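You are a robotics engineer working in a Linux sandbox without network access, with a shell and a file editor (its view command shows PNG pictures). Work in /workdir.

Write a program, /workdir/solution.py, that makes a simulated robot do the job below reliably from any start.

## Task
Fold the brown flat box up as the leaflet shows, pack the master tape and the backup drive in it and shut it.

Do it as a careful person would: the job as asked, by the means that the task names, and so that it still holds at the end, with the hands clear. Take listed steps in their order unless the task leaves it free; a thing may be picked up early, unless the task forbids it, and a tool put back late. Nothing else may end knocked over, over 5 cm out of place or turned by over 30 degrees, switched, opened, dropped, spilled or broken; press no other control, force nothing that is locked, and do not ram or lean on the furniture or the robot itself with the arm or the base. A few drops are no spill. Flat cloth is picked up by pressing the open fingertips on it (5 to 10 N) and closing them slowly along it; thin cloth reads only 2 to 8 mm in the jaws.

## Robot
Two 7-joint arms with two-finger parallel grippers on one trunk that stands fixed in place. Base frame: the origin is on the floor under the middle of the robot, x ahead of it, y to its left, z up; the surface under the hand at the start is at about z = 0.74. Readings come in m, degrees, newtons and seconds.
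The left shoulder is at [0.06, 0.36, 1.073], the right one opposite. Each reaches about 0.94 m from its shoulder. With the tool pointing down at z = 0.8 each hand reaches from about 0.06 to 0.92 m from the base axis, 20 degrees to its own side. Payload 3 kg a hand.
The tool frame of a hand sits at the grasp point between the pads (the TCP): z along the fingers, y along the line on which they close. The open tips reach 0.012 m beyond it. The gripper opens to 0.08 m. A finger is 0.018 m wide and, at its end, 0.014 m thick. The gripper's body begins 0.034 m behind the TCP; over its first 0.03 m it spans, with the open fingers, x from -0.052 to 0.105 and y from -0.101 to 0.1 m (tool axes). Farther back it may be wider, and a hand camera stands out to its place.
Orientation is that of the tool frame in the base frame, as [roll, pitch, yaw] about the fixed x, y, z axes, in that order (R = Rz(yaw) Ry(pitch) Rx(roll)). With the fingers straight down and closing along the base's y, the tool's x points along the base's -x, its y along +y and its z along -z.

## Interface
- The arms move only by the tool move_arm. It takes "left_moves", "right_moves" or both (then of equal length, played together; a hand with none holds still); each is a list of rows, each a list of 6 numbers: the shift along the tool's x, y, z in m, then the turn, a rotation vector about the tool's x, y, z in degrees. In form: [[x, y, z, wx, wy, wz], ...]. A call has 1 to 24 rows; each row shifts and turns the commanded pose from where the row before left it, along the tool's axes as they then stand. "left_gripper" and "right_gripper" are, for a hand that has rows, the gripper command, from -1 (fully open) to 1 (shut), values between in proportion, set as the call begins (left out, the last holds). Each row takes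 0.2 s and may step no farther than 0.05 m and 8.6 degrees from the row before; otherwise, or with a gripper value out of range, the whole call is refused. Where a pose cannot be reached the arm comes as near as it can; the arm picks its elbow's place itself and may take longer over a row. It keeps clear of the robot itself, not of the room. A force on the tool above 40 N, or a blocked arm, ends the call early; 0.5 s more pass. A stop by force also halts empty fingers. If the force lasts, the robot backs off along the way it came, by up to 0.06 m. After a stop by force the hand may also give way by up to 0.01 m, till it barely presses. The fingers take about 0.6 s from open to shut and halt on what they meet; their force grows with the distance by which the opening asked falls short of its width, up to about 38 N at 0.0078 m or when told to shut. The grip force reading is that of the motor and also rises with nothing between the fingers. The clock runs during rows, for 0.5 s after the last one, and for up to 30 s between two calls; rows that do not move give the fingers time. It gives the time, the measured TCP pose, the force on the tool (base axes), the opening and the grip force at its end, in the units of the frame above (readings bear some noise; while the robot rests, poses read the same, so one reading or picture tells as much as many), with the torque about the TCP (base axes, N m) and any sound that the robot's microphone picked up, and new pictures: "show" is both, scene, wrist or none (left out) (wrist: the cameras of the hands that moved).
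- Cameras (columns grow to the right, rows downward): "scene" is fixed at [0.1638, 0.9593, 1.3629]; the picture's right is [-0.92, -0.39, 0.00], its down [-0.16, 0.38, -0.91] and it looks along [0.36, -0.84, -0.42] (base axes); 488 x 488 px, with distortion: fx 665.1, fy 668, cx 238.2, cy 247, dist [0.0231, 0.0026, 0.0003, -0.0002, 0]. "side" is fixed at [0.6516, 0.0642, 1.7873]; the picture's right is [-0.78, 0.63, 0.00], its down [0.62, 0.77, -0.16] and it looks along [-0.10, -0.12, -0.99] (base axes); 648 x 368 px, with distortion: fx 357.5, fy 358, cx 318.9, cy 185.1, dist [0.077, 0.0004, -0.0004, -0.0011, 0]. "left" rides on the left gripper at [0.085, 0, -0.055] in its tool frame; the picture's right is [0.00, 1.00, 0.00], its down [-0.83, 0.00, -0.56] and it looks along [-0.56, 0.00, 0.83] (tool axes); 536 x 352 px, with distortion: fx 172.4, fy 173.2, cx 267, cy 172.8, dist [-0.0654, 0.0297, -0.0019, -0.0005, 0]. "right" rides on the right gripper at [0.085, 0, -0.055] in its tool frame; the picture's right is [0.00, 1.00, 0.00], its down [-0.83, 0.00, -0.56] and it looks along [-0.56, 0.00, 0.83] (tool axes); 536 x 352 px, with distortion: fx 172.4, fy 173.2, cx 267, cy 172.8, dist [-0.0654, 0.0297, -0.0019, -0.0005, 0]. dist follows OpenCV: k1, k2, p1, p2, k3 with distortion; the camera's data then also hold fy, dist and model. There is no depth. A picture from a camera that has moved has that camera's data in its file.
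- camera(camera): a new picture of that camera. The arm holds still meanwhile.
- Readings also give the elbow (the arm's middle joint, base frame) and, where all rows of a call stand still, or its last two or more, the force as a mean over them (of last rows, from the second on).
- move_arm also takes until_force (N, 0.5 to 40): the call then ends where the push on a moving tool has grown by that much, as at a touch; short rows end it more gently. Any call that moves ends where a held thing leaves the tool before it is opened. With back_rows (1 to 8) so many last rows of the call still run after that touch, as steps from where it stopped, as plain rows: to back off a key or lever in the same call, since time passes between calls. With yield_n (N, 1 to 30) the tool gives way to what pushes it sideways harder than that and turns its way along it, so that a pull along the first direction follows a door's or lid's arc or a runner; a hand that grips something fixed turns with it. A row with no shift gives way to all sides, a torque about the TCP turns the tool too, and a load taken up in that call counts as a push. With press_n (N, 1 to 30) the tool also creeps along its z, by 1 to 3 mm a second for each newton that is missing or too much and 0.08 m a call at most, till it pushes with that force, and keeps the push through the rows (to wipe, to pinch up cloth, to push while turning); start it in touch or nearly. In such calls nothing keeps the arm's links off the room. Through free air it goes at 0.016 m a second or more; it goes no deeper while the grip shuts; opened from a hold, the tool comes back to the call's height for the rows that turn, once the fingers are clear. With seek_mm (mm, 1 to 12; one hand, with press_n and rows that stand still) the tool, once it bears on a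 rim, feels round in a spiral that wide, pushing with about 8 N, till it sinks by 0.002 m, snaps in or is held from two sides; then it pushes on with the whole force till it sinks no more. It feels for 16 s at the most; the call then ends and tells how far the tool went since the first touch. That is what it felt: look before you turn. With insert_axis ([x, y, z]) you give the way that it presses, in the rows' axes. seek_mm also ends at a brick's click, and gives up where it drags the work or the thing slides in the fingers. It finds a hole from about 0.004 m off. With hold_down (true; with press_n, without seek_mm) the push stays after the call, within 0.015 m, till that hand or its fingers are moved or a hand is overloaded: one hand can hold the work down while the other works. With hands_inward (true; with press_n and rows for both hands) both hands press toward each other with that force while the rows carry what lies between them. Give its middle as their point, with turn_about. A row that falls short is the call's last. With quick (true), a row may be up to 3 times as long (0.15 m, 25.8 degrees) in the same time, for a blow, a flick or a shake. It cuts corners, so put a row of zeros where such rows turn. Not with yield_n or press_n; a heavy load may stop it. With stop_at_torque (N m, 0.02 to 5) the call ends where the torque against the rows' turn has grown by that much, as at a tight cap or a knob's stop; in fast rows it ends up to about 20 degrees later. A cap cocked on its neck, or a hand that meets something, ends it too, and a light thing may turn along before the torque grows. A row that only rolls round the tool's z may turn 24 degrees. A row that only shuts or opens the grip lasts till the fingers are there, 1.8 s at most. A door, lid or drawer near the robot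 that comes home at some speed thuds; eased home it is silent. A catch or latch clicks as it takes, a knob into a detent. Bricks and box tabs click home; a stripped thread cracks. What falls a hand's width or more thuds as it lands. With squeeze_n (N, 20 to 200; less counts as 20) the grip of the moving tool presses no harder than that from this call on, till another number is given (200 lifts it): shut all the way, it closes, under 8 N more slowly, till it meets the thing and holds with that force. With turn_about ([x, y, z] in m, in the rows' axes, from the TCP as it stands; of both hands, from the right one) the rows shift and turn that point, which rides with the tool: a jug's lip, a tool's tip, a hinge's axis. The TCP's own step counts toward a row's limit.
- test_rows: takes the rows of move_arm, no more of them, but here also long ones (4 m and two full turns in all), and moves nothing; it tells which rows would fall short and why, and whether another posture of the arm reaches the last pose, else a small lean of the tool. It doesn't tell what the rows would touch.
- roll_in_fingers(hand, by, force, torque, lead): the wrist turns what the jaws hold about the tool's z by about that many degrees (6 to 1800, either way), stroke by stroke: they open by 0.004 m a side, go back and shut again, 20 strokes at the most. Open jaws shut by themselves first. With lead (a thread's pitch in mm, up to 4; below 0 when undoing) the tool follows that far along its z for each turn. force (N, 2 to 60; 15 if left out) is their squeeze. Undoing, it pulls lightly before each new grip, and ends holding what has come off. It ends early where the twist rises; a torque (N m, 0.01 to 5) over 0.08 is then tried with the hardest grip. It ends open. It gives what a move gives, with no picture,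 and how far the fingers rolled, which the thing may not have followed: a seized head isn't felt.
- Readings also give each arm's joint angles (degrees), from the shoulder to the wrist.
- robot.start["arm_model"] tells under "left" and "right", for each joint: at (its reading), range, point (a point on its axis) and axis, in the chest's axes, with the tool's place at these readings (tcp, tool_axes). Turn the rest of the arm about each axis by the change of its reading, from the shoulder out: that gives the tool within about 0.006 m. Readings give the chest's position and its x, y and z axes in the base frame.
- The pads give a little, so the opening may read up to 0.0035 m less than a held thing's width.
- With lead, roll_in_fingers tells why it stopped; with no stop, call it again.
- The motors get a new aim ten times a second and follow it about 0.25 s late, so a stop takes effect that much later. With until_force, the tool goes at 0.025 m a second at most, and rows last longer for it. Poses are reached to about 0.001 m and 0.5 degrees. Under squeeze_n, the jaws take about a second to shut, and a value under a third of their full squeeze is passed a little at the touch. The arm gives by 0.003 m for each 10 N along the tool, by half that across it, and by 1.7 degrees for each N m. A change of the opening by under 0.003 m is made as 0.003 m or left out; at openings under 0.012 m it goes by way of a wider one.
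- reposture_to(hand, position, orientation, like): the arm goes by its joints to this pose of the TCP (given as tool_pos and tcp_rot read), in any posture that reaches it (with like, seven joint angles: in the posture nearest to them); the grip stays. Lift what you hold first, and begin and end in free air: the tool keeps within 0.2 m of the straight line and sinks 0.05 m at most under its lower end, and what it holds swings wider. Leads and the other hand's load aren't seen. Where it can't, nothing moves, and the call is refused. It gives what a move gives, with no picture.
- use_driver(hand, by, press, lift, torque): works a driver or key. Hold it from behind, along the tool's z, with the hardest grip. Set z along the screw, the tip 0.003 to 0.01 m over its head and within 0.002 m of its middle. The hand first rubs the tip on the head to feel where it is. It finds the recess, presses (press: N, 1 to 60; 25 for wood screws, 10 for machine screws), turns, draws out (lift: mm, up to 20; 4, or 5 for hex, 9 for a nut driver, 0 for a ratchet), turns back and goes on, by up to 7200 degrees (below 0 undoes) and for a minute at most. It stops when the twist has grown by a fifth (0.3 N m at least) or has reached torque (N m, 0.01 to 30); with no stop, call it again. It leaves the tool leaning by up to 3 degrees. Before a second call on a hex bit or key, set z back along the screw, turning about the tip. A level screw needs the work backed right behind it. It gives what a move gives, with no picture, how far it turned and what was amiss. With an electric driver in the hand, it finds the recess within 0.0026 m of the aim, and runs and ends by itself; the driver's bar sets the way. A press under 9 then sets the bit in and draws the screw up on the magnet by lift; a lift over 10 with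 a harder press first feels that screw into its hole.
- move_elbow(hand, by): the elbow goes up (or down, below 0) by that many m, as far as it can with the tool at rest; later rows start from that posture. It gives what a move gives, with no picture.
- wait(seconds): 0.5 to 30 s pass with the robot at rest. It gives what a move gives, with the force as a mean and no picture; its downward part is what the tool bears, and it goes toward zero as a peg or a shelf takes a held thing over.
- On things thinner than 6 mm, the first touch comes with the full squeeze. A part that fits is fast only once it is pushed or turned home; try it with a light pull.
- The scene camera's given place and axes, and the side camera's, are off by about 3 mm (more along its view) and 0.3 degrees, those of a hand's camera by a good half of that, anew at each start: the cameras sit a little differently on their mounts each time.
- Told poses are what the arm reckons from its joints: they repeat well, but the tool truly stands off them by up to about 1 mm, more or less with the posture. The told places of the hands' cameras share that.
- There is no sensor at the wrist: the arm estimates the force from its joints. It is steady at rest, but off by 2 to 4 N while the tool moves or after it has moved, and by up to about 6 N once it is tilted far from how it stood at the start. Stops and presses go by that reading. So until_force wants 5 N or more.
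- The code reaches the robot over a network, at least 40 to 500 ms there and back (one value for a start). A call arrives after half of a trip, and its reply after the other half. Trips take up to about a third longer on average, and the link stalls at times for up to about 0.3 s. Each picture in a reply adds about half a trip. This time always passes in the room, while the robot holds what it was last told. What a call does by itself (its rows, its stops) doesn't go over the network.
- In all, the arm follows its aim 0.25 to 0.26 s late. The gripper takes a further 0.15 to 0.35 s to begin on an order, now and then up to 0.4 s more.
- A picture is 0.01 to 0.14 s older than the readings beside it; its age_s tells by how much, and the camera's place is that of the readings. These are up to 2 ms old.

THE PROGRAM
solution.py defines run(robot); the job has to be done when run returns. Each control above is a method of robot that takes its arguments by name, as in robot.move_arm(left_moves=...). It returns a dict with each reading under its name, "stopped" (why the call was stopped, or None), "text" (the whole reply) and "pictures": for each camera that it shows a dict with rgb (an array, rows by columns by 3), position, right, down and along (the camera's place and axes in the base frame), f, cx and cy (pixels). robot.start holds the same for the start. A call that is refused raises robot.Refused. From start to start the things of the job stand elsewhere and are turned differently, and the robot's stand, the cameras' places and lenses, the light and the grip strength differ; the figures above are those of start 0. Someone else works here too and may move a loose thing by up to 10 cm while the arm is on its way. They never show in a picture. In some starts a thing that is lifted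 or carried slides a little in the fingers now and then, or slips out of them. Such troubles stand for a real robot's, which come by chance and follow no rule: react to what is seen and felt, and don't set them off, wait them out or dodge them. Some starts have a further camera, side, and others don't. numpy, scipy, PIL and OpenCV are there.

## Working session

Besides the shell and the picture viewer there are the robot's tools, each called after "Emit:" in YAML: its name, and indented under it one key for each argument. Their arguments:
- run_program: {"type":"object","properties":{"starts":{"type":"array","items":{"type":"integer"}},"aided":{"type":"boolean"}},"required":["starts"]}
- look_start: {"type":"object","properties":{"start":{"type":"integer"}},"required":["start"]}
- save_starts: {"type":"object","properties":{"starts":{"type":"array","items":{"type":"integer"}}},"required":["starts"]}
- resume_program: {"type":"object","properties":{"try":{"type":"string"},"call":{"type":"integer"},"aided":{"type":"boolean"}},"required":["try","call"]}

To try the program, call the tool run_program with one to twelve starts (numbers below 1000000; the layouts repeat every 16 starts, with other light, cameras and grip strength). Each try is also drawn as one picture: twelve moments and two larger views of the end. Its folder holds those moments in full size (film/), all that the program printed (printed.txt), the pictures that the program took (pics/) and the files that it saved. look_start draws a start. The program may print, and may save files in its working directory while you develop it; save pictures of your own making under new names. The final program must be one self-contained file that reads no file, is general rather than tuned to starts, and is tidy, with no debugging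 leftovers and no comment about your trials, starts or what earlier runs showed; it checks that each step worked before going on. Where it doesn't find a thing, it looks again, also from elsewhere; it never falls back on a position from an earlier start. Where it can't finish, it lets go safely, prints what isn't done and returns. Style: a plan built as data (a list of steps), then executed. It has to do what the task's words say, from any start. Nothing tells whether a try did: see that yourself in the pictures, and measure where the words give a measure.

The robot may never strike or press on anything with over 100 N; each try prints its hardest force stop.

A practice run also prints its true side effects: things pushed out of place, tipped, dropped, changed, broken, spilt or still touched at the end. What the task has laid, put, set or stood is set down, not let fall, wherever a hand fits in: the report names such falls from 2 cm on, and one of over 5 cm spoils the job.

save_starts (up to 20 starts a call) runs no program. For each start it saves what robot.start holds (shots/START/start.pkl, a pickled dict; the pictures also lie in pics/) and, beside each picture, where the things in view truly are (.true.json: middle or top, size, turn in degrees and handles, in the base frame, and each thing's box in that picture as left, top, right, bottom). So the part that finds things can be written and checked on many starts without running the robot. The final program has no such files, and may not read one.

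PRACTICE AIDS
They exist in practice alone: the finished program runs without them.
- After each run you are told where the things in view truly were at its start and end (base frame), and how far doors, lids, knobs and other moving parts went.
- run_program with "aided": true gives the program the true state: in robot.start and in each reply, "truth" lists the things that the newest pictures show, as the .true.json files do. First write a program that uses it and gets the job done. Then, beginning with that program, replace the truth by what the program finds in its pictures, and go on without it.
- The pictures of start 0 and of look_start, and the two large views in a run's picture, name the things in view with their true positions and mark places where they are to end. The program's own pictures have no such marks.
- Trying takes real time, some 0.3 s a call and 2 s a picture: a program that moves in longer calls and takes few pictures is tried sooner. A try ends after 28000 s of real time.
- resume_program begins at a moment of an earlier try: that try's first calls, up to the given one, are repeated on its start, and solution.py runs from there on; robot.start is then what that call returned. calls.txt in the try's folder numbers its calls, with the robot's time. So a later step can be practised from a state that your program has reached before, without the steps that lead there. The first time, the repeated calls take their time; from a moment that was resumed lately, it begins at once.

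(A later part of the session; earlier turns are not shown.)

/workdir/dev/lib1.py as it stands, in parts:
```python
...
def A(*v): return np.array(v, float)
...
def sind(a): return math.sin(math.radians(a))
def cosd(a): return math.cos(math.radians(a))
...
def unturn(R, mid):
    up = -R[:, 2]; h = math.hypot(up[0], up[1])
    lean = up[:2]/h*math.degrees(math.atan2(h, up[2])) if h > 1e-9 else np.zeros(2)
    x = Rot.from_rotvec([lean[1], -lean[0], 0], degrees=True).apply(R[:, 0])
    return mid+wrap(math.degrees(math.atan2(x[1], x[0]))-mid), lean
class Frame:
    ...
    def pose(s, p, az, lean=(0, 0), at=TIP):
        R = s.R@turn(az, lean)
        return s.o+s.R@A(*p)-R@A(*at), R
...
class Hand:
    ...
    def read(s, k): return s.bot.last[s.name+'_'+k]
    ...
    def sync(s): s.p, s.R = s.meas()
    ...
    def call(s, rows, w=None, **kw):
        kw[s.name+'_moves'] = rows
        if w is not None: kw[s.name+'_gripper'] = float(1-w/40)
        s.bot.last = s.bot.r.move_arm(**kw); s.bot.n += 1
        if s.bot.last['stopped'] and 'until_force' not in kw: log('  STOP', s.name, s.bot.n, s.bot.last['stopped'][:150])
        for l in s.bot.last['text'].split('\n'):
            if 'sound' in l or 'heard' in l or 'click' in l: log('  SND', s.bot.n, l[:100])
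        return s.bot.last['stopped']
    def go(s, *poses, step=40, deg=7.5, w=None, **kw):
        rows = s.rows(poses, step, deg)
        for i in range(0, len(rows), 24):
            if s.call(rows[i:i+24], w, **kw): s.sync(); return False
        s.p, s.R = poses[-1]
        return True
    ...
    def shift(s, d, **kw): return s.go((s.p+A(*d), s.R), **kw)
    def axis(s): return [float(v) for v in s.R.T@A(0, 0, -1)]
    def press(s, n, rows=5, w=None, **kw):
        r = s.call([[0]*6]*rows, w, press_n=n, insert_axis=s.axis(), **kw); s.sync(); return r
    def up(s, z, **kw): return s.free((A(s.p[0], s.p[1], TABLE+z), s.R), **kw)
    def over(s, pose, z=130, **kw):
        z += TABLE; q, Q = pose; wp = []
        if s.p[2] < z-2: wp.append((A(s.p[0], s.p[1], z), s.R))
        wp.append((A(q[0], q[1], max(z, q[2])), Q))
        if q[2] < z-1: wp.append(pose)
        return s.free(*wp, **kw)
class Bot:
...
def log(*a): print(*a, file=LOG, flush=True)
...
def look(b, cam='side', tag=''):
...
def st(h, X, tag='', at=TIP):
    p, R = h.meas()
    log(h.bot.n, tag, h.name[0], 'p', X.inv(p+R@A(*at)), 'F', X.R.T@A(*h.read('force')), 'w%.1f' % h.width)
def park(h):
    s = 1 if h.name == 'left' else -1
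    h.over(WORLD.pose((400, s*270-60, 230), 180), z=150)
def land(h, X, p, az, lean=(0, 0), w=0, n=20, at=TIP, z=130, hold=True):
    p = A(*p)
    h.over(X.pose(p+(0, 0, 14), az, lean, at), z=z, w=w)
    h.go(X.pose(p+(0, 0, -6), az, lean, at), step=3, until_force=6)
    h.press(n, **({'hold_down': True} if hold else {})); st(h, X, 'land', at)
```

```bash
cd /workdir; cat $(ls -d runs/* | tail -1)/log.txt
```

```text
LOOK 1  box 578 -58 y-84 t0
4 land r p [-0.3 40.6  3.1] F [ 2.5 -3.5 13.1] w80.1
LOOK 8  box 510 -46 y-88 t0
LOOK 9  box 510 -46 y-88 t0
== dragged 9
12 land r p [93.3  0.3  1.8] F [ 5.1 -5.9 17.3] w80.1
13 closed r p [92.8  1.   1.8] F [ 1.7 -3.  17.7] w71.7
  STOP right 14 stopped in row 3 (right hand): the force on the tool passed its limit at 40 N (the readings are from after the stop); the commanded pose is now the me
14 rolled r p [91.5  1.6  2.9] F [-1.3 -0.6 -0.1] w66.5
(-89.60043633519282, array([0.5, 0.1]))
LOOK 15  box 511 -42 y-88 t0 RS=1
16 open r p [96.2  1.9  4.7] F [ 1.3  1.4 -0.1] w74.5
17 open r p [100.3   1.8   6.8] F [ 3.  -0.3 -0.6] w79.4
18 off r p [108.8   1.   19.1] F [-0.6  0.3 -1.7] w79.4
LOOK 22  box 511 -42 y-88 t0 RS=1
== pry R 22
25 land l p [-93.2   0.1   1.5] F [-3.9 -5.1 18.4] w80.1
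26 closed l p [-92.8   0.7   1.7] F [-4.3 -5.5 18.4] w73.1
27 rolled l p [-88.1   1.8  15.6] F [ 1.8  1.8 10. ] w38.1
(-89.87910890649388, array([23.6, -0.1]))
LOOK 28  box 513 -47 y-89 t0 LS=17 RS=1
29 open l p [-94.1   1.9  17.4] F [-0.5  1.3  8.2] w45.1
30 open l p [-96.9   0.7  19.2] F [ 0.6 -0.6  5.2] w53.9
31 off l p [-116.7    0.3   35.4] F [ 0.7 -0.3  0. ] w79.8
LOOK 35  box 512 -47 y-89 t0 LS=17 RS=1
== pry L 35
```

```bash
cd /workdir; cat runs/018_start0/calls.txt | cut -c1-150 | sed -n 8,15p; cat > dev/s1.py <<'E'
def vec(az): return A(cosd(az), sind(az), 0)
def pry(b, h, X, edge, out, az, N=15, steps=(0, 6, 8, 8)):
    d = vec(out)
    land(h, X, A(*edge, 1.5)-d*36, az, d[:2]*1.5, w=80, n=N, hold=False, z=70)
    s = -np.sign(h.R[:, 1]@X.R@d)      # tool y of the inner finger
    for a in steps:
        n = max(1, round(a/2))
        if a == 0: stop = h.call([[0]*6], 70, squeeze_n=20)
        else: stop = h.call([[0, 0, 0, s*a/n, 0, 0]]*n, 0, turn_about=[0, s*(h.width/2000+.0145), .012], squeeze_n=20)
        h.sync(); st(h, X, 'roll %.1f g%.0f' % (np.linalg.norm(unturn(X.R.T@h.R, 0)[1]), h.read('grip_force')))
        if stop: break
    look(b, h.name)
    j = -s*h.R[:, 1]; w = h.width
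    h.shift(j*4+A(0, 0, 2), w=min(80, w+8)); st(h, X, 'open')
    h.shift(j*(80-h.width)/2+X.R@d*8+A(0, 0, 12), w=80); st(h, X, 'off')
    h.up(90)
def run(robot):
    b = Bot(robot); L, R = b.L, b.R
    X = look(b)
    pry(b, R, X, (129.5, 0), 0, -90); X = look(b, 'right')
    pry(b, R, X, (-129.5, 0), 180, -90); X = look(b, 'right')
    pry(b, R, X, (116, 180), 0, -90); X = look(b, 'right')
    pry(b, R, X, (-116, 180), 180, -90); X = look(b, 'right')
E
cd dev; cat lib1.py s1.py > ../solution.py
```

```text
8 10.7 s camera
9 10.8 s camera
10 13.0 s move_arm
11 15.0 s move_arm
12 16.5 s move_arm
13 18.1 s move_arm
14 19.2 s move_arm
15 19.2 s camera
```

Emit:
resume_program:
  try: "018_start0"
  call: 9
  aided: true

```text
start 0: the program ran to its end; ended at 71 s after 50 calls; force stops 0; side effects: none; picture: runs/019_start0/film.png
truly, at the start (base frame, m): brown flat box middle [0.578, -0.058, 0.741], turned -84.0 degrees; master tape middle [0.588, 0.163, 0.748], turned -59.0 degrees; brown flat box inside top [0.58, -0.058, 0.743], turned -84.0 degrees; backup drive middle [0.759, 0.183, 0.749], turned 74.0 degrees; brown strip knob middle [0.618, 0.326, 0.749], turned -80.0 degrees; orange fader cap middle [0.618, 0.378, 0.748], turned -105.0 degrees; yellow key cap middle [0.678, 0.326, 0.747], turned -78.0 degrees; purple strip knob middle [0.558, 0.378, 0.749], turned -110.0 degrees; white strip knob middle [0.678, 0.378, 0.749], turned -65.0 degrees; red key cap middle [0.618, 0.43, 0.747], turned -78.0 degrees; brown strip knob middle [0.558, 0.43, 0.749], turned -125.0 degrees; green strip knob middle [0.678, 0.43, 0.749], turned -45.0 degrees; brown flat box right side middle [0.59, -0.166, 0.741], turned to 0.0 degrees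 (shut 90.0, open 0.0); brown flat box right back ear middle [0.687, -0.154, 0.741], turned to 0.0 degrees (shut 90.0, open 0.0); brown flat box right front ear middle [0.49, -0.177, 0.741], turned to -0.0 degrees (shut 90.0, open 0.0); brown flat box back wall middle [0.676, -0.047, 0.741], turned to -0.0 degrees (shut 90.0, open 0.0)
truly, at the end (base frame, m): brown flat box middle [0.513, -0.042, 0.742], turned -88.0 degrees; master tape middle [0.588, 0.163, 0.748], turned -59.0 degrees; brown flat box inside top [0.515, -0.042, 0.743], turned -88.0 degrees; backup drive middle [0.759, 0.183, 0.749], turned 74.0 degrees; brown flat box left lid wing middle [0.704, 0.062, 0.742], turned to 0.2 degrees (shut 90.0, open 0.0); brown flat box left back ear middle [0.607, 0.069, 0.742], turned to 0.2 degrees (shut 90.0, open 0.0); brown flat box lid middle [0.704, -0.036, 0.741], turned to 0.0 degrees (shut 90.0, open 0.0); brown flat box back wall middle [0.611, -0.039, 0.742], turned to -0.0 degrees (shut 90.0, open 0.0); brown flat box lid flap middle [0.793, -0.033, 0.742], turned to 0.4 degrees (shut 90.0, open 0.0); brown flat box left side middle [0.51, 0.066, 0.742], turned to 1.1 degrees (shut 90.0, open 0.0); brown flat box right lid wing middle [0.71, -0.134, 0.742], turned to 1.1 degrees (shut 90.0, open 0.0); brown flat box right back ear middle [0.614, -0.147, 0.742], turned to 0.2 degrees (shut 90.0, open 0.0); yellow key cap middle [0.678, 0.326, 0.747], turned -78.0 degrees; brown strip knob middle [0.618, 0.326, 0.749], turned -80.0 degrees; brown flat box right side middle [0.517, -0.15, 0.742], turned to 0.9 degrees (shut 90.0, open 0.0); orange fader cap middle [0.618, 0.378, 0.748], turned -105.0 degrees
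truly, parts that move: brown flat box right side turns from 90 (shut) to 0 (open) degrees: 0 at the start, 0 to 1 on the way, 0.9 at the end; brown flat box right back ear turns from 90 (shut) to 0 (open) degrees: 0 at the start, 0 to 0.3 on the way, 0.2 at the end; brown flat box right front ear turns from 90 (shut) to 0 (open) degrees: -0 at the start, -0 to -0 on the way, -0 at the end; brown flat box back wall turns from 90 (shut) to 0 (open) degrees: -0 at the start, -0.1 to 0.1 on the way, -0 at the end; brown flat box left side turns from 90 (shut) to 0 (open) degrees: 0 at the start, 0 to 1.3 on the way, 1.1 at the end; brown flat box left back ear turns from 90 (shut) to 0 (open) degrees: 0 at the start, 0 to 0.3 on the way, 0.2 at the end; brown flat box front wall turns from 90 (shut) to 0 (open) degrees: -0 at the start, -0 to 0.1 on the way, -0 at the end; brown flat box lid turns from 90 (shut) to 0 (open) degrees: 0 at the start, -0.1 to 0.1 on the way, 0 at the end
```

```bash
cd /workdir; cat $(ls -d runs/* | tail -1)/log.txt
```

```text
LOOK 1  box 510 -46 y-88 t0
4 land r p [93.   0.4  1.9] F [ 4.5 -4.9 15.5] w79.8
5 roll 1.8 g2 r p [92.8  1.1  1.7] F [ 3.6 -2.5 12.3] w71.1
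6 roll 3.9 g0 r p [91.2  1.4  5.2] F [ 2.3 -1.2 10.3] w51.1
7 roll 12.2 g0 r p [91.9 -0.1  8. ] F [1.3 3.  1.5] w17.5
8 roll 20.3 g0 r p [91.  -0.2 10.3] F [ 3.5 -1.  -0.1] w0.7
LOOK 9  box 511 -63 y-86 t0 RS=1
10 open r p [94.6  0.2 13.1] F [ 0.5  2.7 -0.3] w9.5
11 off r p [135.6  -0.   37.3] F [ 0.7 -0.1  0. ] w80.1
LOOK 13  box 511 -63 y-86 t0 RS=1
16 land r p [-93.5  -0.    1.8] F [ 5.6 -5.3 14.9] w79.8
17 roll 1.8 g3 r p [-95.1   0.7   1.7] F [ 1.6 -1.9 13.5] w70.3
18 roll 3.8 g0 r p [-92.5   1.7   5.4] F [ 4.  -0.7  5.4] w50.8
19 roll 12.2 g0 r p [-92.3   0.3   7.2] F [ 1.  -1.2  0.9] w12.3
20 roll 20.3 g0 r p [-91.7  -0.    9.4] F [ 0.2  0.6 -0.6] w0.0
LOOK 21  box 509 -43 y-88 t0 LS=1 RS=1
22 open r p [-95.4  -0.2  12.2] F [ 1.  -0.5 -1.5] w8.0
23 off r p [-137.4   -0.1   37.6] F [ 1.2  0.8 -0.9] w80.1
LOOK 25  box 509 -43 y-88 t0 LS=1 RS=1
28 land r p [ 80.3 180.5   1.9] F [ 3.5 -5.7 14.7] w79.8
29 roll 1.8 g0 r p [ 79.7 181.1   1.8] F [ 2.4 -2.7 13.1] w69.6
30 roll 3.9 g0 r p [ 78.  181.5   5. ] F [2.2 0.9 8.4] w50.4
31 roll 12.3 g0 r p [ 78.3 179.7   7.1] F [ 0.9 -0.   1.1] w7.3
32 roll 20.5 g0 r p [ 78.7 179.8   8.3] F [ 0.5  1.3 -2.8] w0.0
LOOK 33  box 512 -55 y-90 t0 RW=1 RS=1 LS=1
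34 open r p [ 82.7 179.9  11.4] F [-1.6  0.3 -0.8] w8.0
35 off r p [124.1 179.7  35.3] F [-0.  -0.4  0.4] w80.1
LOOK 37  box 512 -55 y-90 t0 RW=1 RS=1 LS=1
40 land r p [-81.  179.8   1.8] F [ 3.1 -4.9 15.7] w79.8
41 roll 1.7 g2 r p [-81.7 180.5   1.8] F [ 0.5 -2.8 13.7] w70.7
42 roll 4.0 g0 r p [-80.8 180.5   5.5] F [ 2.8 -0.6  7.5] w51.8
43 roll 12.6 g0 r p [-79.2 180.3   7.9] F [ 1.8 -0.1  6.1] w17.1
44 roll 20.6 g0 r p [-78.4 179.4   8.2] F [-1.7 -1.1  2. ] w0.3
LOOK 45  box 513 -42 y-88 t0 RW=1 LS=1 RS=1
46 open r p [-82.7 178.9  10.8] F [0.5 0.9 0.3] w8.4
47 off r p [-124.4  179.2   35.4] F [-1.6 -2.   0.3] w79.8
LOOK 50  box 513 -42 y-88 t0 LS=1 RW=1 RS=1
```

```bash
cd /workdir; ls runs/014_start0; cut -c1-170 runs/013_start0/log.txt; echo; cut -c1-170 runs/014_start0/log.txt; cat > dev/s1.py <<'E'
def vec(az): return A(cosd(az), sind(az), 0)
def pry(b, h, X, edge, out, az, N, ln, w0):
    d = vec(out); log('--', edge, N, ln, w0)
    land(h, X, A(*edge, 1.5)-d*36, az, d[:2]*ln, w=80, n=N, hold=False, z=70)
    s = -np.sign(h.R[:, 1]@X.R@d)      # tool y of the inner finger
    def rep(t): h.sync(); st(h, X, t+' %.1f g%.0f' % (np.linalg.norm(unturn(X.R.T@h.R, 0)[1]), h.read('grip_force')))
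    for w in w0:
        h.press(N, 4, w=w); rep('w%d' % w)
    for a in (3, 3, 4, 6, 6):
        stop = h.call([[0, 0, 0, s*a/3, 0, 0]]*3, turn_about=[0, s*(h.width/2000+.0145), .012])
        rep('roll')
        if stop: break
    look(b, h.name)
    j = -s*h.R[:, 1]; w = h.width
    h.shift(j*(80-h.width)/2+X.R@d*8+A(0, 0, 14), w=80)
    h.up(90)
def run(robot):
    b = Bot(robot); L, R = b.L, b.R
    X = look(b)
    pry(b, R, X, (129.5, 0), 0, -90, 22, 2.2, (76, 72, 68, 64)); X = look(b, 'right')
    pry(b, R, X, (-129.5, 0), 180, -90, 22, 3, (72, 66)); X = look(b, 'right')
E
cd dev; cat lib1.py s1.py > ../solution.py
```

```text
calls.txt
film
film.png
log.txt
pics
printed.txt
solution.py
press r t13.6 p [92.6 -0.1 13.7] F [ 2.1 -7.6 18.8] w79.8  
[178.3, 0.0, -174.1] [-0.23, 0.01, 0.19]
shut r t15.4 p [92.2  1.  13.8] F [ 3.1 -4.1 16.9] w75.2  box[0.579, -0.059, 0.741] y-83.0 t0 RS=0 RBE=0.2 RFE=0 FW=0 BW=0.1 WT=-0 IW=-0 RW=0 LS=0.1 LID=-0.1 LBE=0.2 LFE=
5.0 None
turn r t16.8 p [92.   1.5 15. ] F [ 5.5 -4.2 21.8] w74.5  box[0.579, -0.059, 0.741] y-83.0 t0 RS=3.8 RBE=0.2 RFE=0 FW=0 BW=0.1 WT=-0 IW=-0 RW=0 LS=0.1 LID=-0.1 LBE=0.2 LF
[-179.6, 0.3, -174.1] 14.4
turn r t18.2 p [90.8  1.4 17.3] F [ 6.8 -5.7 24.3] w73.8  box[0.58, -0.059, 0.741] y-83.0 t0 RS=10.5 RBE=0.2 RFE=0 FW=0 BW=0.1 WT=-0 IW=-0 RW=0 LS=0.1 LID=-0.1 LBE=0.2 LF
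[-175.9, 0.5, -174.1] 12.8
turn r t19.6 p [89.1  1.6 20.5] F [ 7.1 -5.6 22.5] w73.1  box[0.58, -0.058, 0.741] y-83.0 t0 RS=17.6 RBE=0.2 RFE=0 FW=0 BW=0.1 WT=-0 IW=-0 RW=0 LS=0.1 LID=-0.1 LBE=0.2 LF
[-172.0, 0.4, -174.0] 10.0
turn r t21.0 p [87.1  1.8 23.2] F [ 5.8 -6.4 24.7] w72.1  box[0.58, -0.058, 0.741] y-83.0 t0 RS=25.8 RBE=0.2 RFE=0 FW=0 BW=0.1 WT=-0 IW=-0 RW=0 LS=0.1 LID=-0.1 LBE=0.2 LF
[-167.7, 0.3, -174.0] 10.4
turn r t22.4 p [85.1  1.8 26. ] F [ 2.3 -3.5 23.2] w70.7  box[0.58, -0.058, 0.741] y-83.0 t0 RS=32.9 RBE=0.2 RFE=0 FW=0 BW=0.1 WT=-0 IW=-0 LS=0.1 RW=0 LID=-0.1 LBE=0.2 LF
[-164.0, 0.3, -173.9] 5.8
turn r t23.8 p [81.4  1.8 28.2] F [-0.3 -3.4 22.7] w65.8  box[0.58, -0.059, 0.741] y-83.0 t0 RS=11 RBE=0.2 RFE=0 FW=0 BW=0.1 WT=-0 IW=-0 LS=0.2 RW=0 LID=-0.1 LBE=0.2 LFE=
[-159.8, 0.5, -173.9] 0.0
turn r t25.2 p [78.5  1.8 30.1] F [-2.1 -2.2 21. ] w60.9  box[0.58, -0.06, 0.741] y-83.0 t0 RS=11 RBE=0.2 RFE=0 FW=0 BW=0.1 WT=-0 IW=-0 LS=0.2 RW=0 LID=-0.1 LBE=0.2 LFE=0
[-155.5, 0.2, -174.0] 0.1
open r t28.4 p [78.6  3.2 34.9] F [2.6 1.9 5.5] w79.1  box[0.58, -0.053, 0.741] y-84.0 t0 RS=11 RBE=0.2 RFE=0 FW=0 BW=0 WT=-0 IW=-0 LS=0.2 RW=0 LID=-0 LBE=0.3 LFE=0
free r t29.4 p [81.1 -0.5 79.7] F [ 2.7  1.8 -0.6] w79.8  box[0.58, -0.053, 0.742] y-84.0 t0 RS=11 RFE=0 RBE=0.2 FW=0 BW=0 WT=-0 IW=-0 LS=0.2 RW=0 LID=-0 LFE=0 LBE=0.3

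turn r t17.2 p [87.6  0.8 23.7] F [ 5.2 -0.4 13.9] w65.8  box[0.58, -0.057, 0.741] y-83.0 t0 RS=25.4 RBE=0.2 RFE=0 FW=0.1 BW=0.1 WT=-0 IW=-0 RW=0 LS=0.1 LID=-0.1 LBE=0.2 
[-167.9, 0.4, -174.4] 14.4
turn r t19.4 p [80.5  1.  32. ] F [ 8.2 -3.  29. ] w53.9  box[0.58, -0.056, 0.741] y-83.0 t0 RS=51.1 RBE=0.2 RFE=0 FW=0.1 BW=0.2 WT=-0 IW=-0 LS=0.1 RW=0 LID=-0.1 LBE=0.2 
[-152.4, 0.4, -174.4] 15.5
open r t20.6 p [83.8  2.6 36.7] F [0.1 1.6 1.6] w73.8 stopped in row 1 (right hand): the force on the tool passed  
free r t21.8 p [112.    1.4 108.9] F [ 0.5 -0.9 -0.7] w73.8  box[0.58, -0.043, 0.741] y-84.0 t0 RS=22.2 RFE=0 RBE=0.2 FW=0.4 BW=0 WT=-0 IW=-0 RW=0 LID=-0 LS=0.4
hold l t30.8 p [-19.3   0.4  17.2] F [-4.4 -7.3 21.7] w0.0  
ready r t32.3 p [150.8  -0.4  14.9] F [-0.5 -0.3  0.7] w4.2 stopped in row 3 (right hand): the force on the tool passed  box[0.581, -0.044, 0.741] y-84.0 t0 RS=22.2 LS=0.
push r t35.3 p [113.5   0.1  32.5] F [ 5.  -2.  -2.5] w0.0  box[0.581, -0.031, 0.743] y-84.0 t1 RS=46.2 FW=0.2 BW=0.2 LS=0.7 RBE=0.2 RFE=0 WT=-0 LBE=0.3 LFE=0.3 IW=-0 LID
push r t36.3 p [112.8  -0.3  36.7] F [ 1.2 -0.7 -3.3] w0.0  box[0.581, -0.032, 0.744] y-85.0 t2 RS=46.7 FW=0.2 BW=0.5 LS=1.8 RBE=0.2 RFE=0 WT=-0 LBE=0.3 LFE=0.3 IW=-0 LID
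free r t37.5 p [137.6  -0.4  27.9] F [ 0.6 -1.6 -3. ] w0.0  box[0.581, -0.032, 0.741] y-84.0 t0 RS=23.1 FW=0.2 BW=0 LS=1.4 RBE=0.2 RFE=0 WT=-0 LFE=0.3 LBE=0.3 IW=-0 LID=-
push r t40.5 p [101.   -0.3  37.7] F [-1.3  1.1 -0.6] w0.0  box[0.581, -0.029, 0.741] y-85.0 t0 RS=22.3 FW=0.2 BW=0 RFE=0 RBE=0.2 LS=1.4 WT=-0 LFE=0.3 LBE=0.3 IW=-0 LID=-
free r t41.9 p [138.   -0.   27.4] F [ 0.6 -1.5 -1.4] w0.0  box[0.581, -0.029, 0.741] y-85.0 t0 RS=22.3 FW=0.2 BW=0 LS=1.4 RBE=0.2 RFE=0 WT=-0 LFE=0.3 LBE=0.3 IW=-0 LID=-
push r t45.3 p [91.  -0.3 37.5] F [ 2.  -0.6  0.1] w0.0  box[0.581, -0.026, 0.741] y-85.0 t0 RS=22.1 FW=0.2 BW=0 RFE=0 RBE=0.2 LS=1.3 WT=-0 LFE=0.3 IW=-0 LBE=0.3 LID=-0 R
free r t46.9 p [138.   -0.5  26.5] F [-0.1 -1.  -1.9] w0.0  box[0.581, -0.026, 0.741] y-85.0 t0 RS=22.1 FW=0.2 BW=0 LS=1.3 RFE=0 RBE=0.2 WT=-0 LFE=0.3 IW=-0 LBE=0.3 LID=-
push r t50.7 p [84.  -0.5 34.3] F [ 1.3 -2.  -2.4] w0.0  box[0.582, -0.018, 0.741] y-85.0 t0 RS=20 FW=0.2 RFE=0 BW=0 RBE=0.2 LS=1.3 WT=-0 IW=-0 LFE=0.3 LBE=0.3 LID=-0 RW=
free r t52.5 p [138.1  -0.4  27.2] F [-1.5 -0.5 -0.5] w0.0  box[0.582, -0.018, 0.741] y-85.0 t0 RS=20 FW=0.2 BW=0 LS=1.3 RFE=0 RBE=0.2 WT=-0 IW=-0 LFE=0.3 LBE=0.3 LID=-0 
push r t56.5 p [77.5 -0.4 31.7] F [ 0.1 -1.4 -0.5] w0.0  box[0.582, -0.01, 0.741] y-85.0 t0 RS=17.6 FW=0.2 RFE=0 RBE=0.2 BW=0 WT=-0 LS=1.2 IW=-0 LFE=0.3 LBE=0.3 LID=-0 RW
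free r t58.5 p [137.9  -0.6  27.3] F [ 0.4 -1.6 -0.5] w0.0  box[0.582, -0.01, 0.741] y-85.0 t0 RS=17.1 FW=0.2 BW=0 RFE=0 RBE=0.2 WT=-0 LS=1.2 IW=-0 LFE=0.3 LBE=0.3 LID=-0
later r t91.8 p [138.   -0.7  27.2] F [-0.5 -0.1  0.4] w0.0  box[0.582, -0.01, 0.741] y-85.0 t0 RS=17.2 FW=0.2 BW=0 RFE=0 RBE=0.2 WT=-0 LS=1.2 IW=-0 LFE=0.2 LBE=0.3 LID=-
```

Emit:
resume_program:
  try: "018_start0"
  call: 9
  aided: true

```text
start 0: the program ran to its end; ended at 50 s after 34 calls; force stops 1, the hardest at 40 N; side effects: none; picture: runs/020_start0/film.png
truly, at the start (base frame, m): brown flat box middle [0.578, -0.058, 0.741], turned -84.0 degrees; master tape middle [0.588, 0.163, 0.748], turned -59.0 degrees; brown flat box inside top [0.58, -0.058, 0.743], turned -84.0 degrees; backup drive middle [0.759, 0.183, 0.749], turned 74.0 degrees; brown strip knob middle [0.618, 0.326, 0.749], turned -80.0 degrees; orange fader cap middle [0.618, 0.378, 0.748], turned -105.0 degrees; yellow key cap middle [0.678, 0.326, 0.747], turned -78.0 degrees; purple strip knob middle [0.558, 0.378, 0.749], turned -110.0 degrees; white strip knob middle [0.678, 0.378, 0.749], turned -65.0 degrees; red key cap middle [0.618, 0.43, 0.747], turned -78.0 degrees; brown strip knob middle [0.558, 0.43, 0.749], turned -125.0 degrees; green strip knob middle [0.678, 0.43, 0.749], turned -45.0 degrees; brown flat box right side middle [0.59, -0.166, 0.741], turned to 0.0 degrees (shut 90.0, open 0.0); brown flat box right back ear middle [0.687, -0.154, 0.741], turned to 0.0 degrees (shut 90.0, open 0.0); brown flat box right front ear middle [0.49, -0.177, 0.741], turned to -0.0 degrees (shut 90.0, open 0.0); brown flat box back wall middle [0.676, -0.047, 0.741], turned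 to -0.0 degrees (shut 90.0, open 0.0)
truly, at the end (base frame, m): brown flat box middle [0.511, -0.043, 0.742], turned -88.0 degrees; master tape middle [0.588, 0.163, 0.748], turned -59.0 degrees; brown flat box inside top [0.512, -0.043, 0.743], turned -88.0 degrees; backup drive middle [0.759, 0.183, 0.749], turned 74.0 degrees; brown flat box left side middle [0.507, 0.065, 0.742], turned to 1.4 degrees (shut 90.0, open 0.0); brown flat box left back ear middle [0.604, 0.068, 0.742], turned to 0.3 degrees (shut 90.0, open 0.0); brown flat box left front ear middle [0.407, 0.061, 0.742], turned to 0.1 degrees (shut 90.0, open 0.0); brown flat box back wall middle [0.609, -0.04, 0.742], turned to 0.0 degrees (shut 90.0, open 0.0); brown flat box front wall middle [0.412, -0.047, 0.742], turned to 0.1 degrees (shut 90.0, open 0.0); brown flat box wall top middle [0.388, -0.048, 0.742], turned to -0.0 degrees (shut 90.0, open 0.0); brown flat box inner wall middle [0.363, -0.048, 0.742], turned to -0.0 degrees (shut 90.0, open 0.0); brown flat box left lid wing middle [0.701, 0.062, 0.742], turned to 0.0 degrees (shut 90.0, open 0.0); brown flat box right side middle [0.515, -0.151, 0.742], turned to 1.2 degrees (shut 90.0, open 0.0); brown flat box lid middle [0.702, -0.036, 0.742], turned to -0.0 degrees (shut 90.0, open 0.0); brown flat box right back ear middle [0.612, -0.147, 0.742], turned to 0.3 degrees (shut 90.0, open 0.0); brown flat box right front ear middle [0.414, -0.155, 0.742], turned to 0.3 degrees (shut 90.0, open 0.0)
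truly, parts that move: brown flat box right side turns from 90 (shut) to 0 (open) degrees: 0 at the start, 0 to 2.7 on the way, 1.2 at the end; brown flat box right back ear turns from 90 (shut) to 0 (open) degrees: 0 at the start, 0 to 0.3 on the way, 0.3 at the end; brown flat box right front ear turns from 90 (shut) to 0 (open) degrees: -0 at the start, -0 to 0.3 on the way, 0.3 at the end; brown flat box back wall turns from 90 (shut) to 0 (open) degrees: -0 at the start, -0 to 0.1 on the way, 0 at the end; brown flat box left side turns from 90 (shut) to 0 (open) degrees: 0.3 at the start, 0.1 to 1.4 on the way, 1.4 at the end; brown flat box left back ear turns from 90 (shut) to 0 (open) degrees: 0.3 at the start, 0.3 to 0.3 on the way, 0.3 at the end; brown flat box front wall turns from 90 (shut) to 0 (open) degrees: 0.1 at the start, 0.1 to 0.1 on the way, 0.1 at the end; brown flat box lid turns from 90 (shut) to 0 (open) degrees: -0 at the start, -0.1 to -0 on the way, -0 at the end
```

```bash
cd /workdir; cat $(ls -d runs/* | tail -1)/log.txt
```

```text
LOOK 1  box 510 -46 y-88 t0
-- (129.5, 0) 22 2.2 (76, 72, 68, 64)
5 land r p [94.4 -0.   1.8] F [ 2.2 -7.9 22.4] w80.1
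  STOP right 6 stopped in row 1 (right hand): the force on the tool passed its limit at 40 N (the readings are from after the stop); the commanded pose is now the me
6 w76 1.9 g0 r p [93.8  0.7  2. ] F [0.6 0.3 0. ] w75.9
7 w72 1.8 g6 r p [93.4  1.6  1.6] F [ 4.1 -5.7 21.1] w73.8
8 w68 1.9 g3 r p [93.4  2.7  1.7] F [ 2.8 -2.5 21.6] w68.6
9 w64 1.9 g7 r p [94.8  2.9  1.8] F [ 6.3 -4.8 21.2] w65.8
10 roll 0.5 g0 r p [94.   3.7  2.8] F [ 6.6 -0.4 18.4] w63.3
11 roll 2.8 g0 r p [93.7  3.8  4.4] F [ 5.8  0.7 18.1] w62.6
12 roll 6.8 g0 r p [93.1  3.9  6.9] F [ 7.   0.1 16.3] w62.6
13 roll 12.7 g0 r p [92.4  3.5 11.2] F [ 5.3  2.5 16.3] w62.6
14 roll 19.1 g0 r p [90.8  3.5 16.3] F [ 4.4  0.  17.9] w62.3
LOOK 15  box 512 -43 y-88 t0 RS=1
LOOK 19  box 510 -45 y-88 t0 RS=1
-- (-129.5, 0) 22 3 (72, 66)
22 land r p [-94.6   0.4   1.8] F [ 7.9 -5.6 20.9] w78.8
23 w72 1.8 g1 r p [-95.7   0.8   1.8] F [ 5.  -5.3 21.9] w72.1
24 w66 2.0 g1 r p [-96.7   1.    1.8] F [ 4.8 -4.3 20.8] w66.5
25 roll 0.8 g0 r p [-96.7   1.4   2.4] F [-0.8 -2.  16.7] w66.1
26 roll 2.1 g0 r p [-96.3   1.4   4. ] F [-2.7  0.8 16.5] w65.8
27 roll 6.4 g0 r p [-96.1   1.5   7.1] F [-2.  -0.9 15.6] w65.5
28 roll 12.1 g0 r p [-95.4   1.4  11.6] F [-2.2 -1.6 13.3] w65.5
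29 roll 18.1 g0 r p [-93.8   1.8  16. ] F [-3.2 -2.2 14.6] w65.1
LOOK 30  box 511 -45 y-88 t0 LS=1 RS=1
LOOK 34  box 511 -43 y-88 t0 LS=1 RS=1
```

```bash
cd /workdir; cat > dev/s1.py <<'E'
def vec(az): return A(cosd(az), sind(az), 0)
def pry(b, h, X, edge, out, az, N, sq, k, roll, n):
    d = vec(out); log('--', edge, N, sq, k, roll, n)
    land(h, X, A(*edge, 1.5)-d*36, az, d[:2]*2.2, w=80, n=N, hold=False, z=70)
    s = -np.sign(h.R[:, 1]@X.R@d)      # tool y of the inner finger
    def rep(t): h.sync(); st(h, X, t+' %.1f g%.0f' % (np.linalg.norm(unturn(X.R.T@h.R, 0)[1]), h.read('grip_force')))
    for w in (72, 68, 64, 60):
        h.press(N, 1, w=w, squeeze_n=sq); rep('w%d' % w)
        if h.read('grip_force') > 4: break
    h.call([[0, s*.0005, 0, 0, 0, 0]]*k+[[0, 0, 0, s*roll/n, 0, 0]]*n, 0, turn_about=[0, s*(h.width/2000+.006), .012], squeeze_n=sq, press_n=N, insert_axis=h.axis())
    rep('roll')
    j = -s*h.R[:, 1]; w = h.width
    h.shift(j*(80-h.width)/2+X.R@d*8+A(0, 0, 14), w=80)
    h.up(90)
def run(robot):
    b = Bot(robot); L, R = b.L, b.R
    X = look(b)
    pry(b, R, X, (129.5, 0), 0, -90, 15, 20, 2, 26, 5); X = look(b, 'right')
    pry(b, R, X, (-129.5, 0), 180, -90, 15, 30, 2, 26, 5); X = look(b, 'right')
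    pry(b, R, X, (116, 180), 0, -90, 18, 20, 2, 26, 4); X = look(b, 'right')
    pry(b, R, X, (-116, 180), 180, -90, 12, 30, 2, 26, 4); X = look(b, 'right')
    pry(b, R, X, (0, 296.5), 90, 0, 15, 25, 2, 26, 4); X = look(b, 'right')
E
cd dev; cat lib1.py s1.py > ../solution.py
```

```text
(no output)
```

Emit:
resume_program:
  try: "018_start0"
  call: 9
  aided: true

```text
start 0: the program ran to its end; ended at 102 s after 56 calls; force stops 0; side effects: none; picture: runs/021_start0/film.png
truly, at the start (base frame, m): brown flat box middle [0.578, -0.058, 0.741], turned -84.0 degrees; master tape middle [0.588, 0.163, 0.748], turned -59.0 degrees; brown flat box inside top [0.58, -0.058, 0.743], turned -84.0 degrees; backup drive middle [0.759, 0.183, 0.749], turned 74.0 degrees; brown strip knob middle [0.618, 0.326, 0.749], turned -80.0 degrees; orange fader cap middle [0.618, 0.378, 0.748], turned -105.0 degrees; yellow key cap middle [0.678, 0.326, 0.747], turned -78.0 degrees; purple strip knob middle [0.558, 0.378, 0.749], turned -110.0 degrees; white strip knob middle [0.678, 0.378, 0.749], turned -65.0 degrees; red key cap middle [0.618, 0.43, 0.747], turned -78.0 degrees; brown strip knob middle [0.558, 0.43, 0.749], turned -125.0 degrees; green strip knob middle [0.678, 0.43, 0.749], turned -45.0 degrees; brown flat box right side middle [0.59, -0.166, 0.741], turned to 0.0 degrees (shut 90.0, open 0.0); brown flat box right back ear middle [0.687, -0.154, 0.741], turned to 0.0 degrees (shut 90.0, open 0.0); brown flat box right front ear middle [0.49, -0.177, 0.741], turned to -0.0 degrees (shut 90.0, open 0.0); brown flat box back wall middle [0.676, -0.047, 0.741], turned to -0.0 degrees (shut 90.0, open 0.0)
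truly, at the end (base frame, m): brown flat box middle [0.485, -0.058, 0.742], turned -92.0 degrees; master tape middle [0.588, 0.163, 0.748], turned -59.0 degrees; brown flat box inside top [0.486, -0.058, 0.743], turned -92.0 degrees; backup drive middle [0.759, 0.183, 0.749], turned 74.0 degrees; brown flat box lid flap middle [0.764, -0.066, 0.742], turned to 0.1 degrees (shut 90.0, open 0.0); brown flat box lid middle [0.676, -0.064, 0.742], turned to -0.0 degrees (shut 90.0, open 0.0); brown flat box left lid wing middle [0.682, 0.035, 0.742], turned to 0.2 degrees (shut 90.0, open 0.0); brown flat box right lid wing middle [0.676, -0.162, 0.742], turned to 3.5 degrees (shut 90.0, open 0.0); brown flat box back wall middle [0.583, -0.061, 0.742], turned to -0.0 degrees (shut 90.0, open 0.0); brown flat box left back ear middle [0.586, 0.047, 0.742], turned to 0.4 degrees (shut 90.0, open 0.0); brown flat box right back ear middle [0.579, -0.168, 0.742], turned to 0.4 degrees (shut 90.0, open 0.0); brown strip knob middle [0.618, 0.326, 0.749], turned -80.0 degrees; orange fader cap middle [0.618, 0.378, 0.748], turned -105.0 degrees; yellow key cap middle [0.678, 0.326, 0.747], turned -78.0 degrees; purple strip knob middle [0.558, 0.378, 0.749], turned -110.0 degrees; white strip knob middle [0.678, 0.378, 0.749], turned -65.0 degrees
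truly, parts that move: brown flat box right side turns from 90 (shut) to 0 (open) degrees: 0 at the start, 0 to 1.1 on the way, 0.1 at the end; brown flat box right back ear turns from 90 (shut) to 0 (open) degrees: 0 at the start, 0 to 0.5 on the way, 0.4 at the end; brown flat box right front ear turns from 90 (shut) to 0 (open) degrees: -0 at the start, -0 to 0.1 on the way, 0.1 at the end; brown flat box back wall turns from 90 (shut) to 0 (open) degrees: -0 at the start, -0.3 to 0.1 on the way, -0 at the end; brown flat box left side turns from 90 (shut) to 0 (open) degrees: 0.3 at the start, -0.1 to 0.8 on the way, 0.3 at the end; brown flat box left back ear turns from 90 (shut) to 0 (open) degrees: 0.3 at the start, 0.3 to 0.5 on the way, 0.4 at the end; brown flat box front wall turns from 90 (shut) to 0 (open) degrees: 0.1 at the start, 0.1 to 0.5 on the way, 0.2 at the end; brown flat box lid turns from 90 (shut) to 0 (open) degrees: -0 at the start, -0.1 to 0.2 on the way, -0 at the end
```

```bash
cd /workdir; cat $(ls -d runs/* | tail -1)/log.txt
```

```text
LOOK 1  box 510 -46 y-88 t0
-- (129.5, 0) 15 20 2 26 5
4 land r p [93.  -0.1  1.9] F [ 2.4 -5.6 15.1] w80.1
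5 w72 1.9 g2 r p [93.   0.7  1.9] F [ 2.3 -2.  13.1] w72.4
6 w68 2.0 g3 r p [93.8  0.9  1.9] F [ 5.2 -1.6 13.7] w68.9
7 w64 2.1 g2 r p [93.3  1.1  2. ] F [ 2.8 -3.5 14. ] w64.8
8 w60 2.2 g0 r p [93.5  1.3  2. ] F [ 2.9 -2.3 13.4] w59.5
9 roll 23.8 g12 r p [88.9 -0.3 12.1] F [1.2 2.7 1.6] w0.0
LOOK 12  box 511 -25 y-89 t0
-- (-129.5, 0) 15 30 2 26 5
15 land r p [-94.6   0.4   1.8] F [ 4.5 -5.9 15.4] w79.4
16 w72 1.8 g3 r p [-94.3   1.1   1.8] F [ 3.5 -1.9 14.9] w73.1
17 w68 1.8 g1 r p [-95.3   1.1   2. ] F [ 2.2 -3.1 14.1] w68.3
18 w64 1.9 g3 r p [-95.7   1.2   2. ] F [ 1.4 -3.6 13.9] w65.1
19 w60 2.0 g1 r p [-96.    1.1   1.9] F [-1.5 -1.4 13.3] w60.5
20 roll 24.0 g10 r p [-94.1   1.3   6.8] F [-4.4 -1.4 15.1] w0.0
LOOK 24  box 512 -54 y-89 t0 LFE=1
-- (116, 180) 18 20 2 26 4
27 land r p [ 79.9 180.4   1.8] F [ 2.1 -8.4 17.2] w80.1
28 w72 1.9 g1 r p [ 81.1 181.7   1.8] F [ 3.7 -6.2 16.9] w71.7
29 w68 1.9 g5 r p [ 82.1 181.6   1.9] F [ 6.3 -7.8 17.9] w68.9
30 roll 23.5 g0 r p [ 75.4 180.1  11.5] F [2.6 0.4 1.2] w14.0
LOOK 33  box 510 -36 y-88 t0 RW=3 LW=1
-- (-116, 180) 12 30 2 26 4
36 land r p [-80.4 180.8   1.7] F [ 5.3 -4.2 12. ] w79.4
37 w72 1.8 g0 r p [-81.  181.1   1.8] F [ 3.5 -3.2 11.6] w72.4
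38 w68 1.9 g0 r p [-81.2 181.3   1.8] F [ 2.6 -4.  11.7] w68.3
39 w64 2.0 g0 r p [-81.3 181.4   1.8] F [ 2.4 -4.7 12.2] w64.4
40 w60 2.0 g3 r p [-81.6 181.2   1.9] F [ 0.6 -1.2  9.9] w61.2
41 roll 23.7 g27 r p [-79.9 181.3   7.3] F [-2.  -3.8  7.2] w0.0
LOOK 45  box 505 -56 y-92 t0 RW=3
-- (0, 296.5) 15 25 2 26 4
48 land r p [ -0.6 261.3   1.6] F [ 4.2 -7.5 15.8] w79.1
49 w72 1.9 g1 r p [ -0.7 262.4   1.9] F [ 3.3 -2.  12.8] w72.1
50 w68 1.9 g2 r p [ -0.7 262.5   1.9] F [ 3.4 -2.5 16.1] w68.6
51 w64 2.0 g4 r p [ -0.7 262.8   1.9] F [ 3.1 -2.  14.5] w65.5
52 w60 2.0 g2 r p [ -0.9 263.2   2. ] F [ 1.   3.2 14.2] w59.8
53 roll 23.8 g30 r p [ -1.3 256.4   8.5] F [-0.6  0.3  1.1] w0.0
LOOK 56  box 485 -58 y-92 t0 RW=4
```

```bash
cd /workdir; sed -n '/^def run/,$p' runs/013_start0/solution.py | cut -c1-220; sed -n '/^def run/,$p' runs/014_start0/solution.py | head -12 | cut -c1-220; ls runs/021_start0/film runs/021_start0/pics | head -30; cat tmp/cat.py
```

```text
def run(robot):
    b = Bot(robot)
    X = Box([0.578,-0.058],-84)
    b.last=robot.move_arm(right_moves=[[0]*6]*5,press_n=18); b.sync('right'); st(b,X,'right','press'); log(b.last['right_tcp_rot'],b.last['right_torque'])
    b.last=robot.move_arm(right_moves=[[0]*6]*5,right_gripper=1-2*0.074/0.08,show='wrist'); b.sync('right'); st(b,X,'right','shut'); log(b.last['right_grip_force'],b.last['stopped'])
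    for k in range(7):
        w=b.last['right_grip_width']
        if w<0.03 or b.last['stopped']: break
        ax=b.cmd['right'][1].T@[0,0,-1]
        b.last=robot.move_arm(right_moves=[[0,0,0,1.0,0,0]]*4,right_gripper=1-2*(w-0.004)/0.08,turn_about=[0,w/2,0.012],press_n=20,insert_axis=list(ax),show='wrist'); b.sync('right'); st(b,X,'right','turn'); log(b.last['
    b.go('right',[b.cmd['right']]*4,grip=-1,show='wrist'); st(b,X,'right','open')
    p,R=b.cmd['right']
    b.go('right',[(p+[0,0,0.06],R)],show='wrist'); st(b,X,'right','free')
def run(robot):
    b = Bot(robot)
    X = Box([0.579,-0.059],-84)
    for k in range(2):
        w=b.last['right_grip_width']
        if w<0.03 or b.last['stopped']: break
        ax=b.cmd['right'][1].T@[0,0,-1]
        b.last=robot.move_arm(right_moves=[[0,0,0,2.5,0,0]]*6,right_gripper=1,squeeze_n=20,turn_about=[0,w/2,0.012],press_n=22,insert_axis=list(ax),show='wrist'); b.sync('right'); st(b,X,'right','turn'); log(b.last['righ
    p,R=b.cmd['right']
    b.go('right',[(p+[0,0,0.004],R)],grip=-1,squeeze_n=200); st(b,X,'right','open')
    b.go('right',[(p+X.R@[0.02,0,0.03],R),(p+X.R@[0.03,0,0.08],R)],show='wrist'); st(b,X,'right','free')
    c=[t for t in b.last['truth'] if t['name']=='brown flat box'][0]; X=Box(c['centre'],c['yaw'])
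runs/021_start0/film:
00_11s.png
01_16s.png
02_34s.png
03_40s.png
04_46s.png
05_52s.png
06_69s.png
07_74s.png
08_80s.png
09_87s.png
10_99s.png
11_102s.png

runs/021_start0/pics:
012_side.json
012_side.png
013_side.json
013_side.png
026_right.json
026_right.png
041_right.json
041_right.png
052_right.json
052_right.png
067_right.json
067_right.png
081_right.json
081_right.png
import sys,cv2,numpy as np
n=int(sys.argv[1]); sc=float(sys.argv[2]); ims=[]
for f in sys.argv[3:]:
    im=cv2.imread(f)
    im=cv2.resize(im,None,fx=sc,fy=sc,interpolation=cv2.INTER_CUBIC); cv2.putText(im,f.split('/')[-1][:-4],(3,14),0,0.5,(0,255,255),1); ims.append(im)
H=max(i.shape[0] for i in ims);W=max(i.shape[1] for i in ims)
M=np.zeros((H*((len(ims)+n-1)//n),W*n,3),np.uint8)
for k,im in enumerate(ims): M[k//n*H:k//n*H+im.shape[0],k%n*W:k%n*W+im.shape[1]]=im
cv2.imwrite('/workdir/tmp/a.png',M)
```

View /workdir/runs/021_start0/film.png

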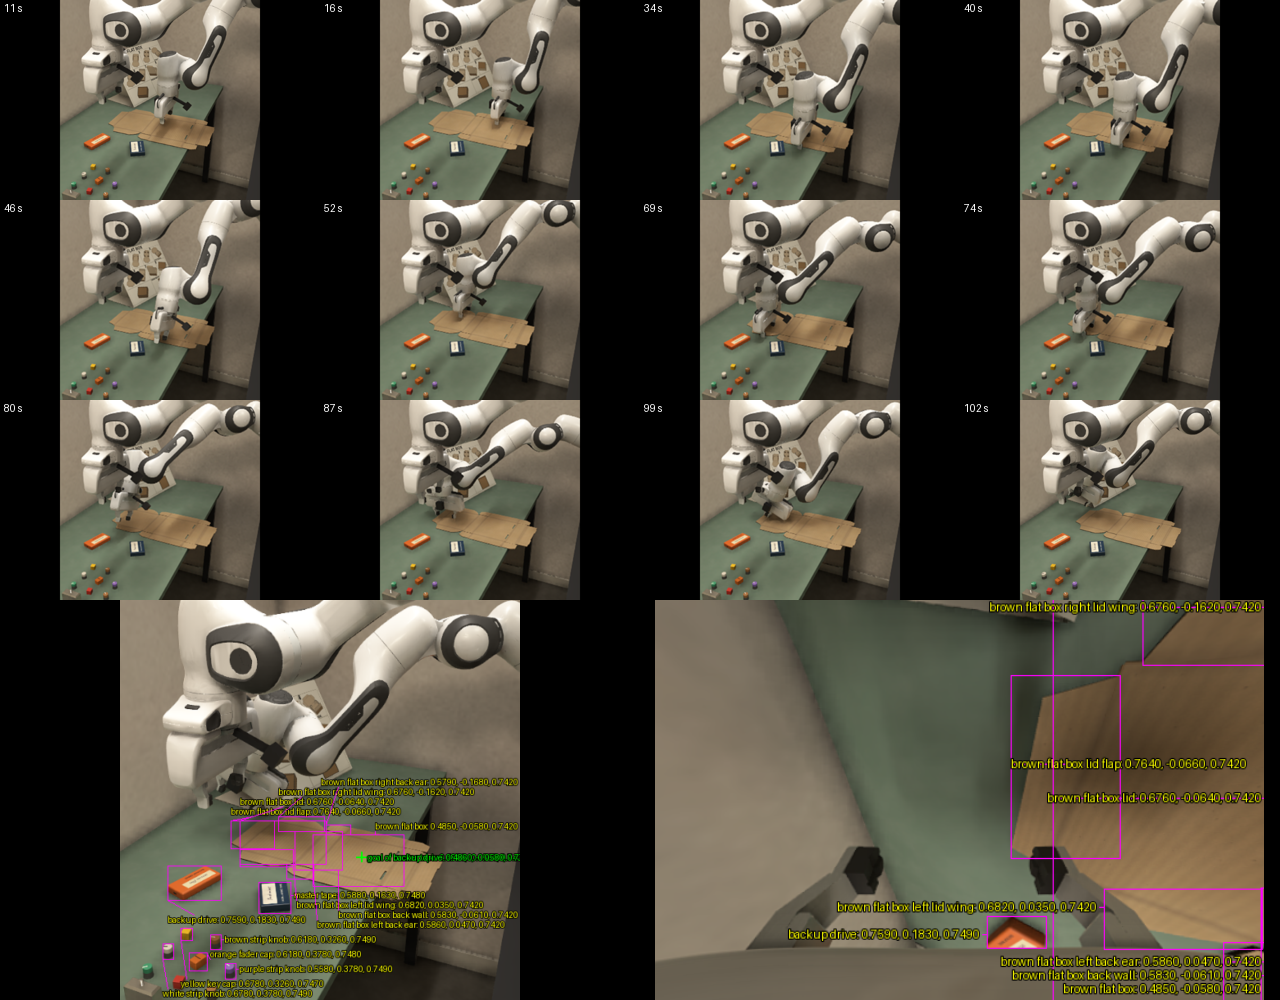

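```bash
cd /workdir; cat > dev/s1.py <<'E'
def vec(az): return A(cosd(az), sind(az), 0)
def pry(b, h, X, edge, out, az, N, l1, rolls):
    d = vec(out); log('--', edge, N, l1, rolls)
    p = A(*edge, 1.5)-d*36
    h.over(X.pose(p+(0, 0, 10), az, d[:2]*2.4), z=70, w=80)
    h.go(X.pose(p-(0, 0, 6), az, d[:2]*2.4), step=3, until_force=5)
    s = -np.sign(h.R[:, 1]@X.R@d)      # tool y of the inner finger
    def rep(t): h.sync(); st(h, X, t+' %.1f g%.0f' % (np.linalg.norm(unturn(X.R.T@h.R, 0)[1]), h.read('grip_force')))
    rep('touch')
    h.call([[0, s*.002, 0, 0, 0, 0]]*2, 75, squeeze_n=20); rep('seat')
    h.call([[0, 0, 0, s*(2.4-l1), 0, 0]]+[[0]*6]*5, press_n=N, insert_axis=h.axis()); rep('press')
    for k, a, n in rolls:
        stop = h.call([[0, 0, 0, s*.1, 0, 0]]*k+[[0, 0, 0, s*a/n, 0, 0]]*n, 0, turn_about=[0, s*(h.width/2000), .012], squeeze_n=20, press_n=N, insert_axis=h.axis())
        rep('roll')
        if stop or h.read('grip_force') < 3: break
    j = -s*h.R[:, 1]; w = h.width
    h.shift(j*4+A(0, 0, 3), w=min(80, w+8))
    h.shift(j*(80-h.width)/2+X.R@d*8+A(0, 0, 14), w=80)
    h.up(90)
def run(robot):
    b = Bot(robot); L, R = b.L, b.R
    X = look(b); park(L)
    pry(b, R, X, (129.5, 0), 0, -90, 22, .8, ((2, 10, 4), (0, 16, 5))); X = look(b, 'right')
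    pry(b, R, X, (-129.5, 0), 180, -90, 22, .8, ((3, 26, 9),)); X = look(b, 'right')
    pry(b, R, X, (116, 180), 0, -90, 22, .8, ((2, 6, 3), (0, 8, 3), (0, 10, 4))); X = look(b, 'right')
    pry(b, R, X, (-116, 180), 180, -90, 25, .5, ((2, 10, 4), (0, 16, 5))); X = look(b, 'right')
    pry(b, R, X, (0, 296.5), 90, 0, 25, .5, ((2, 10, 4), (0, 16, 5))); X = look(b, 'right')
E
cd dev; cat lib1.py s1.py > ../solution.py
```

```text
(no output)
```

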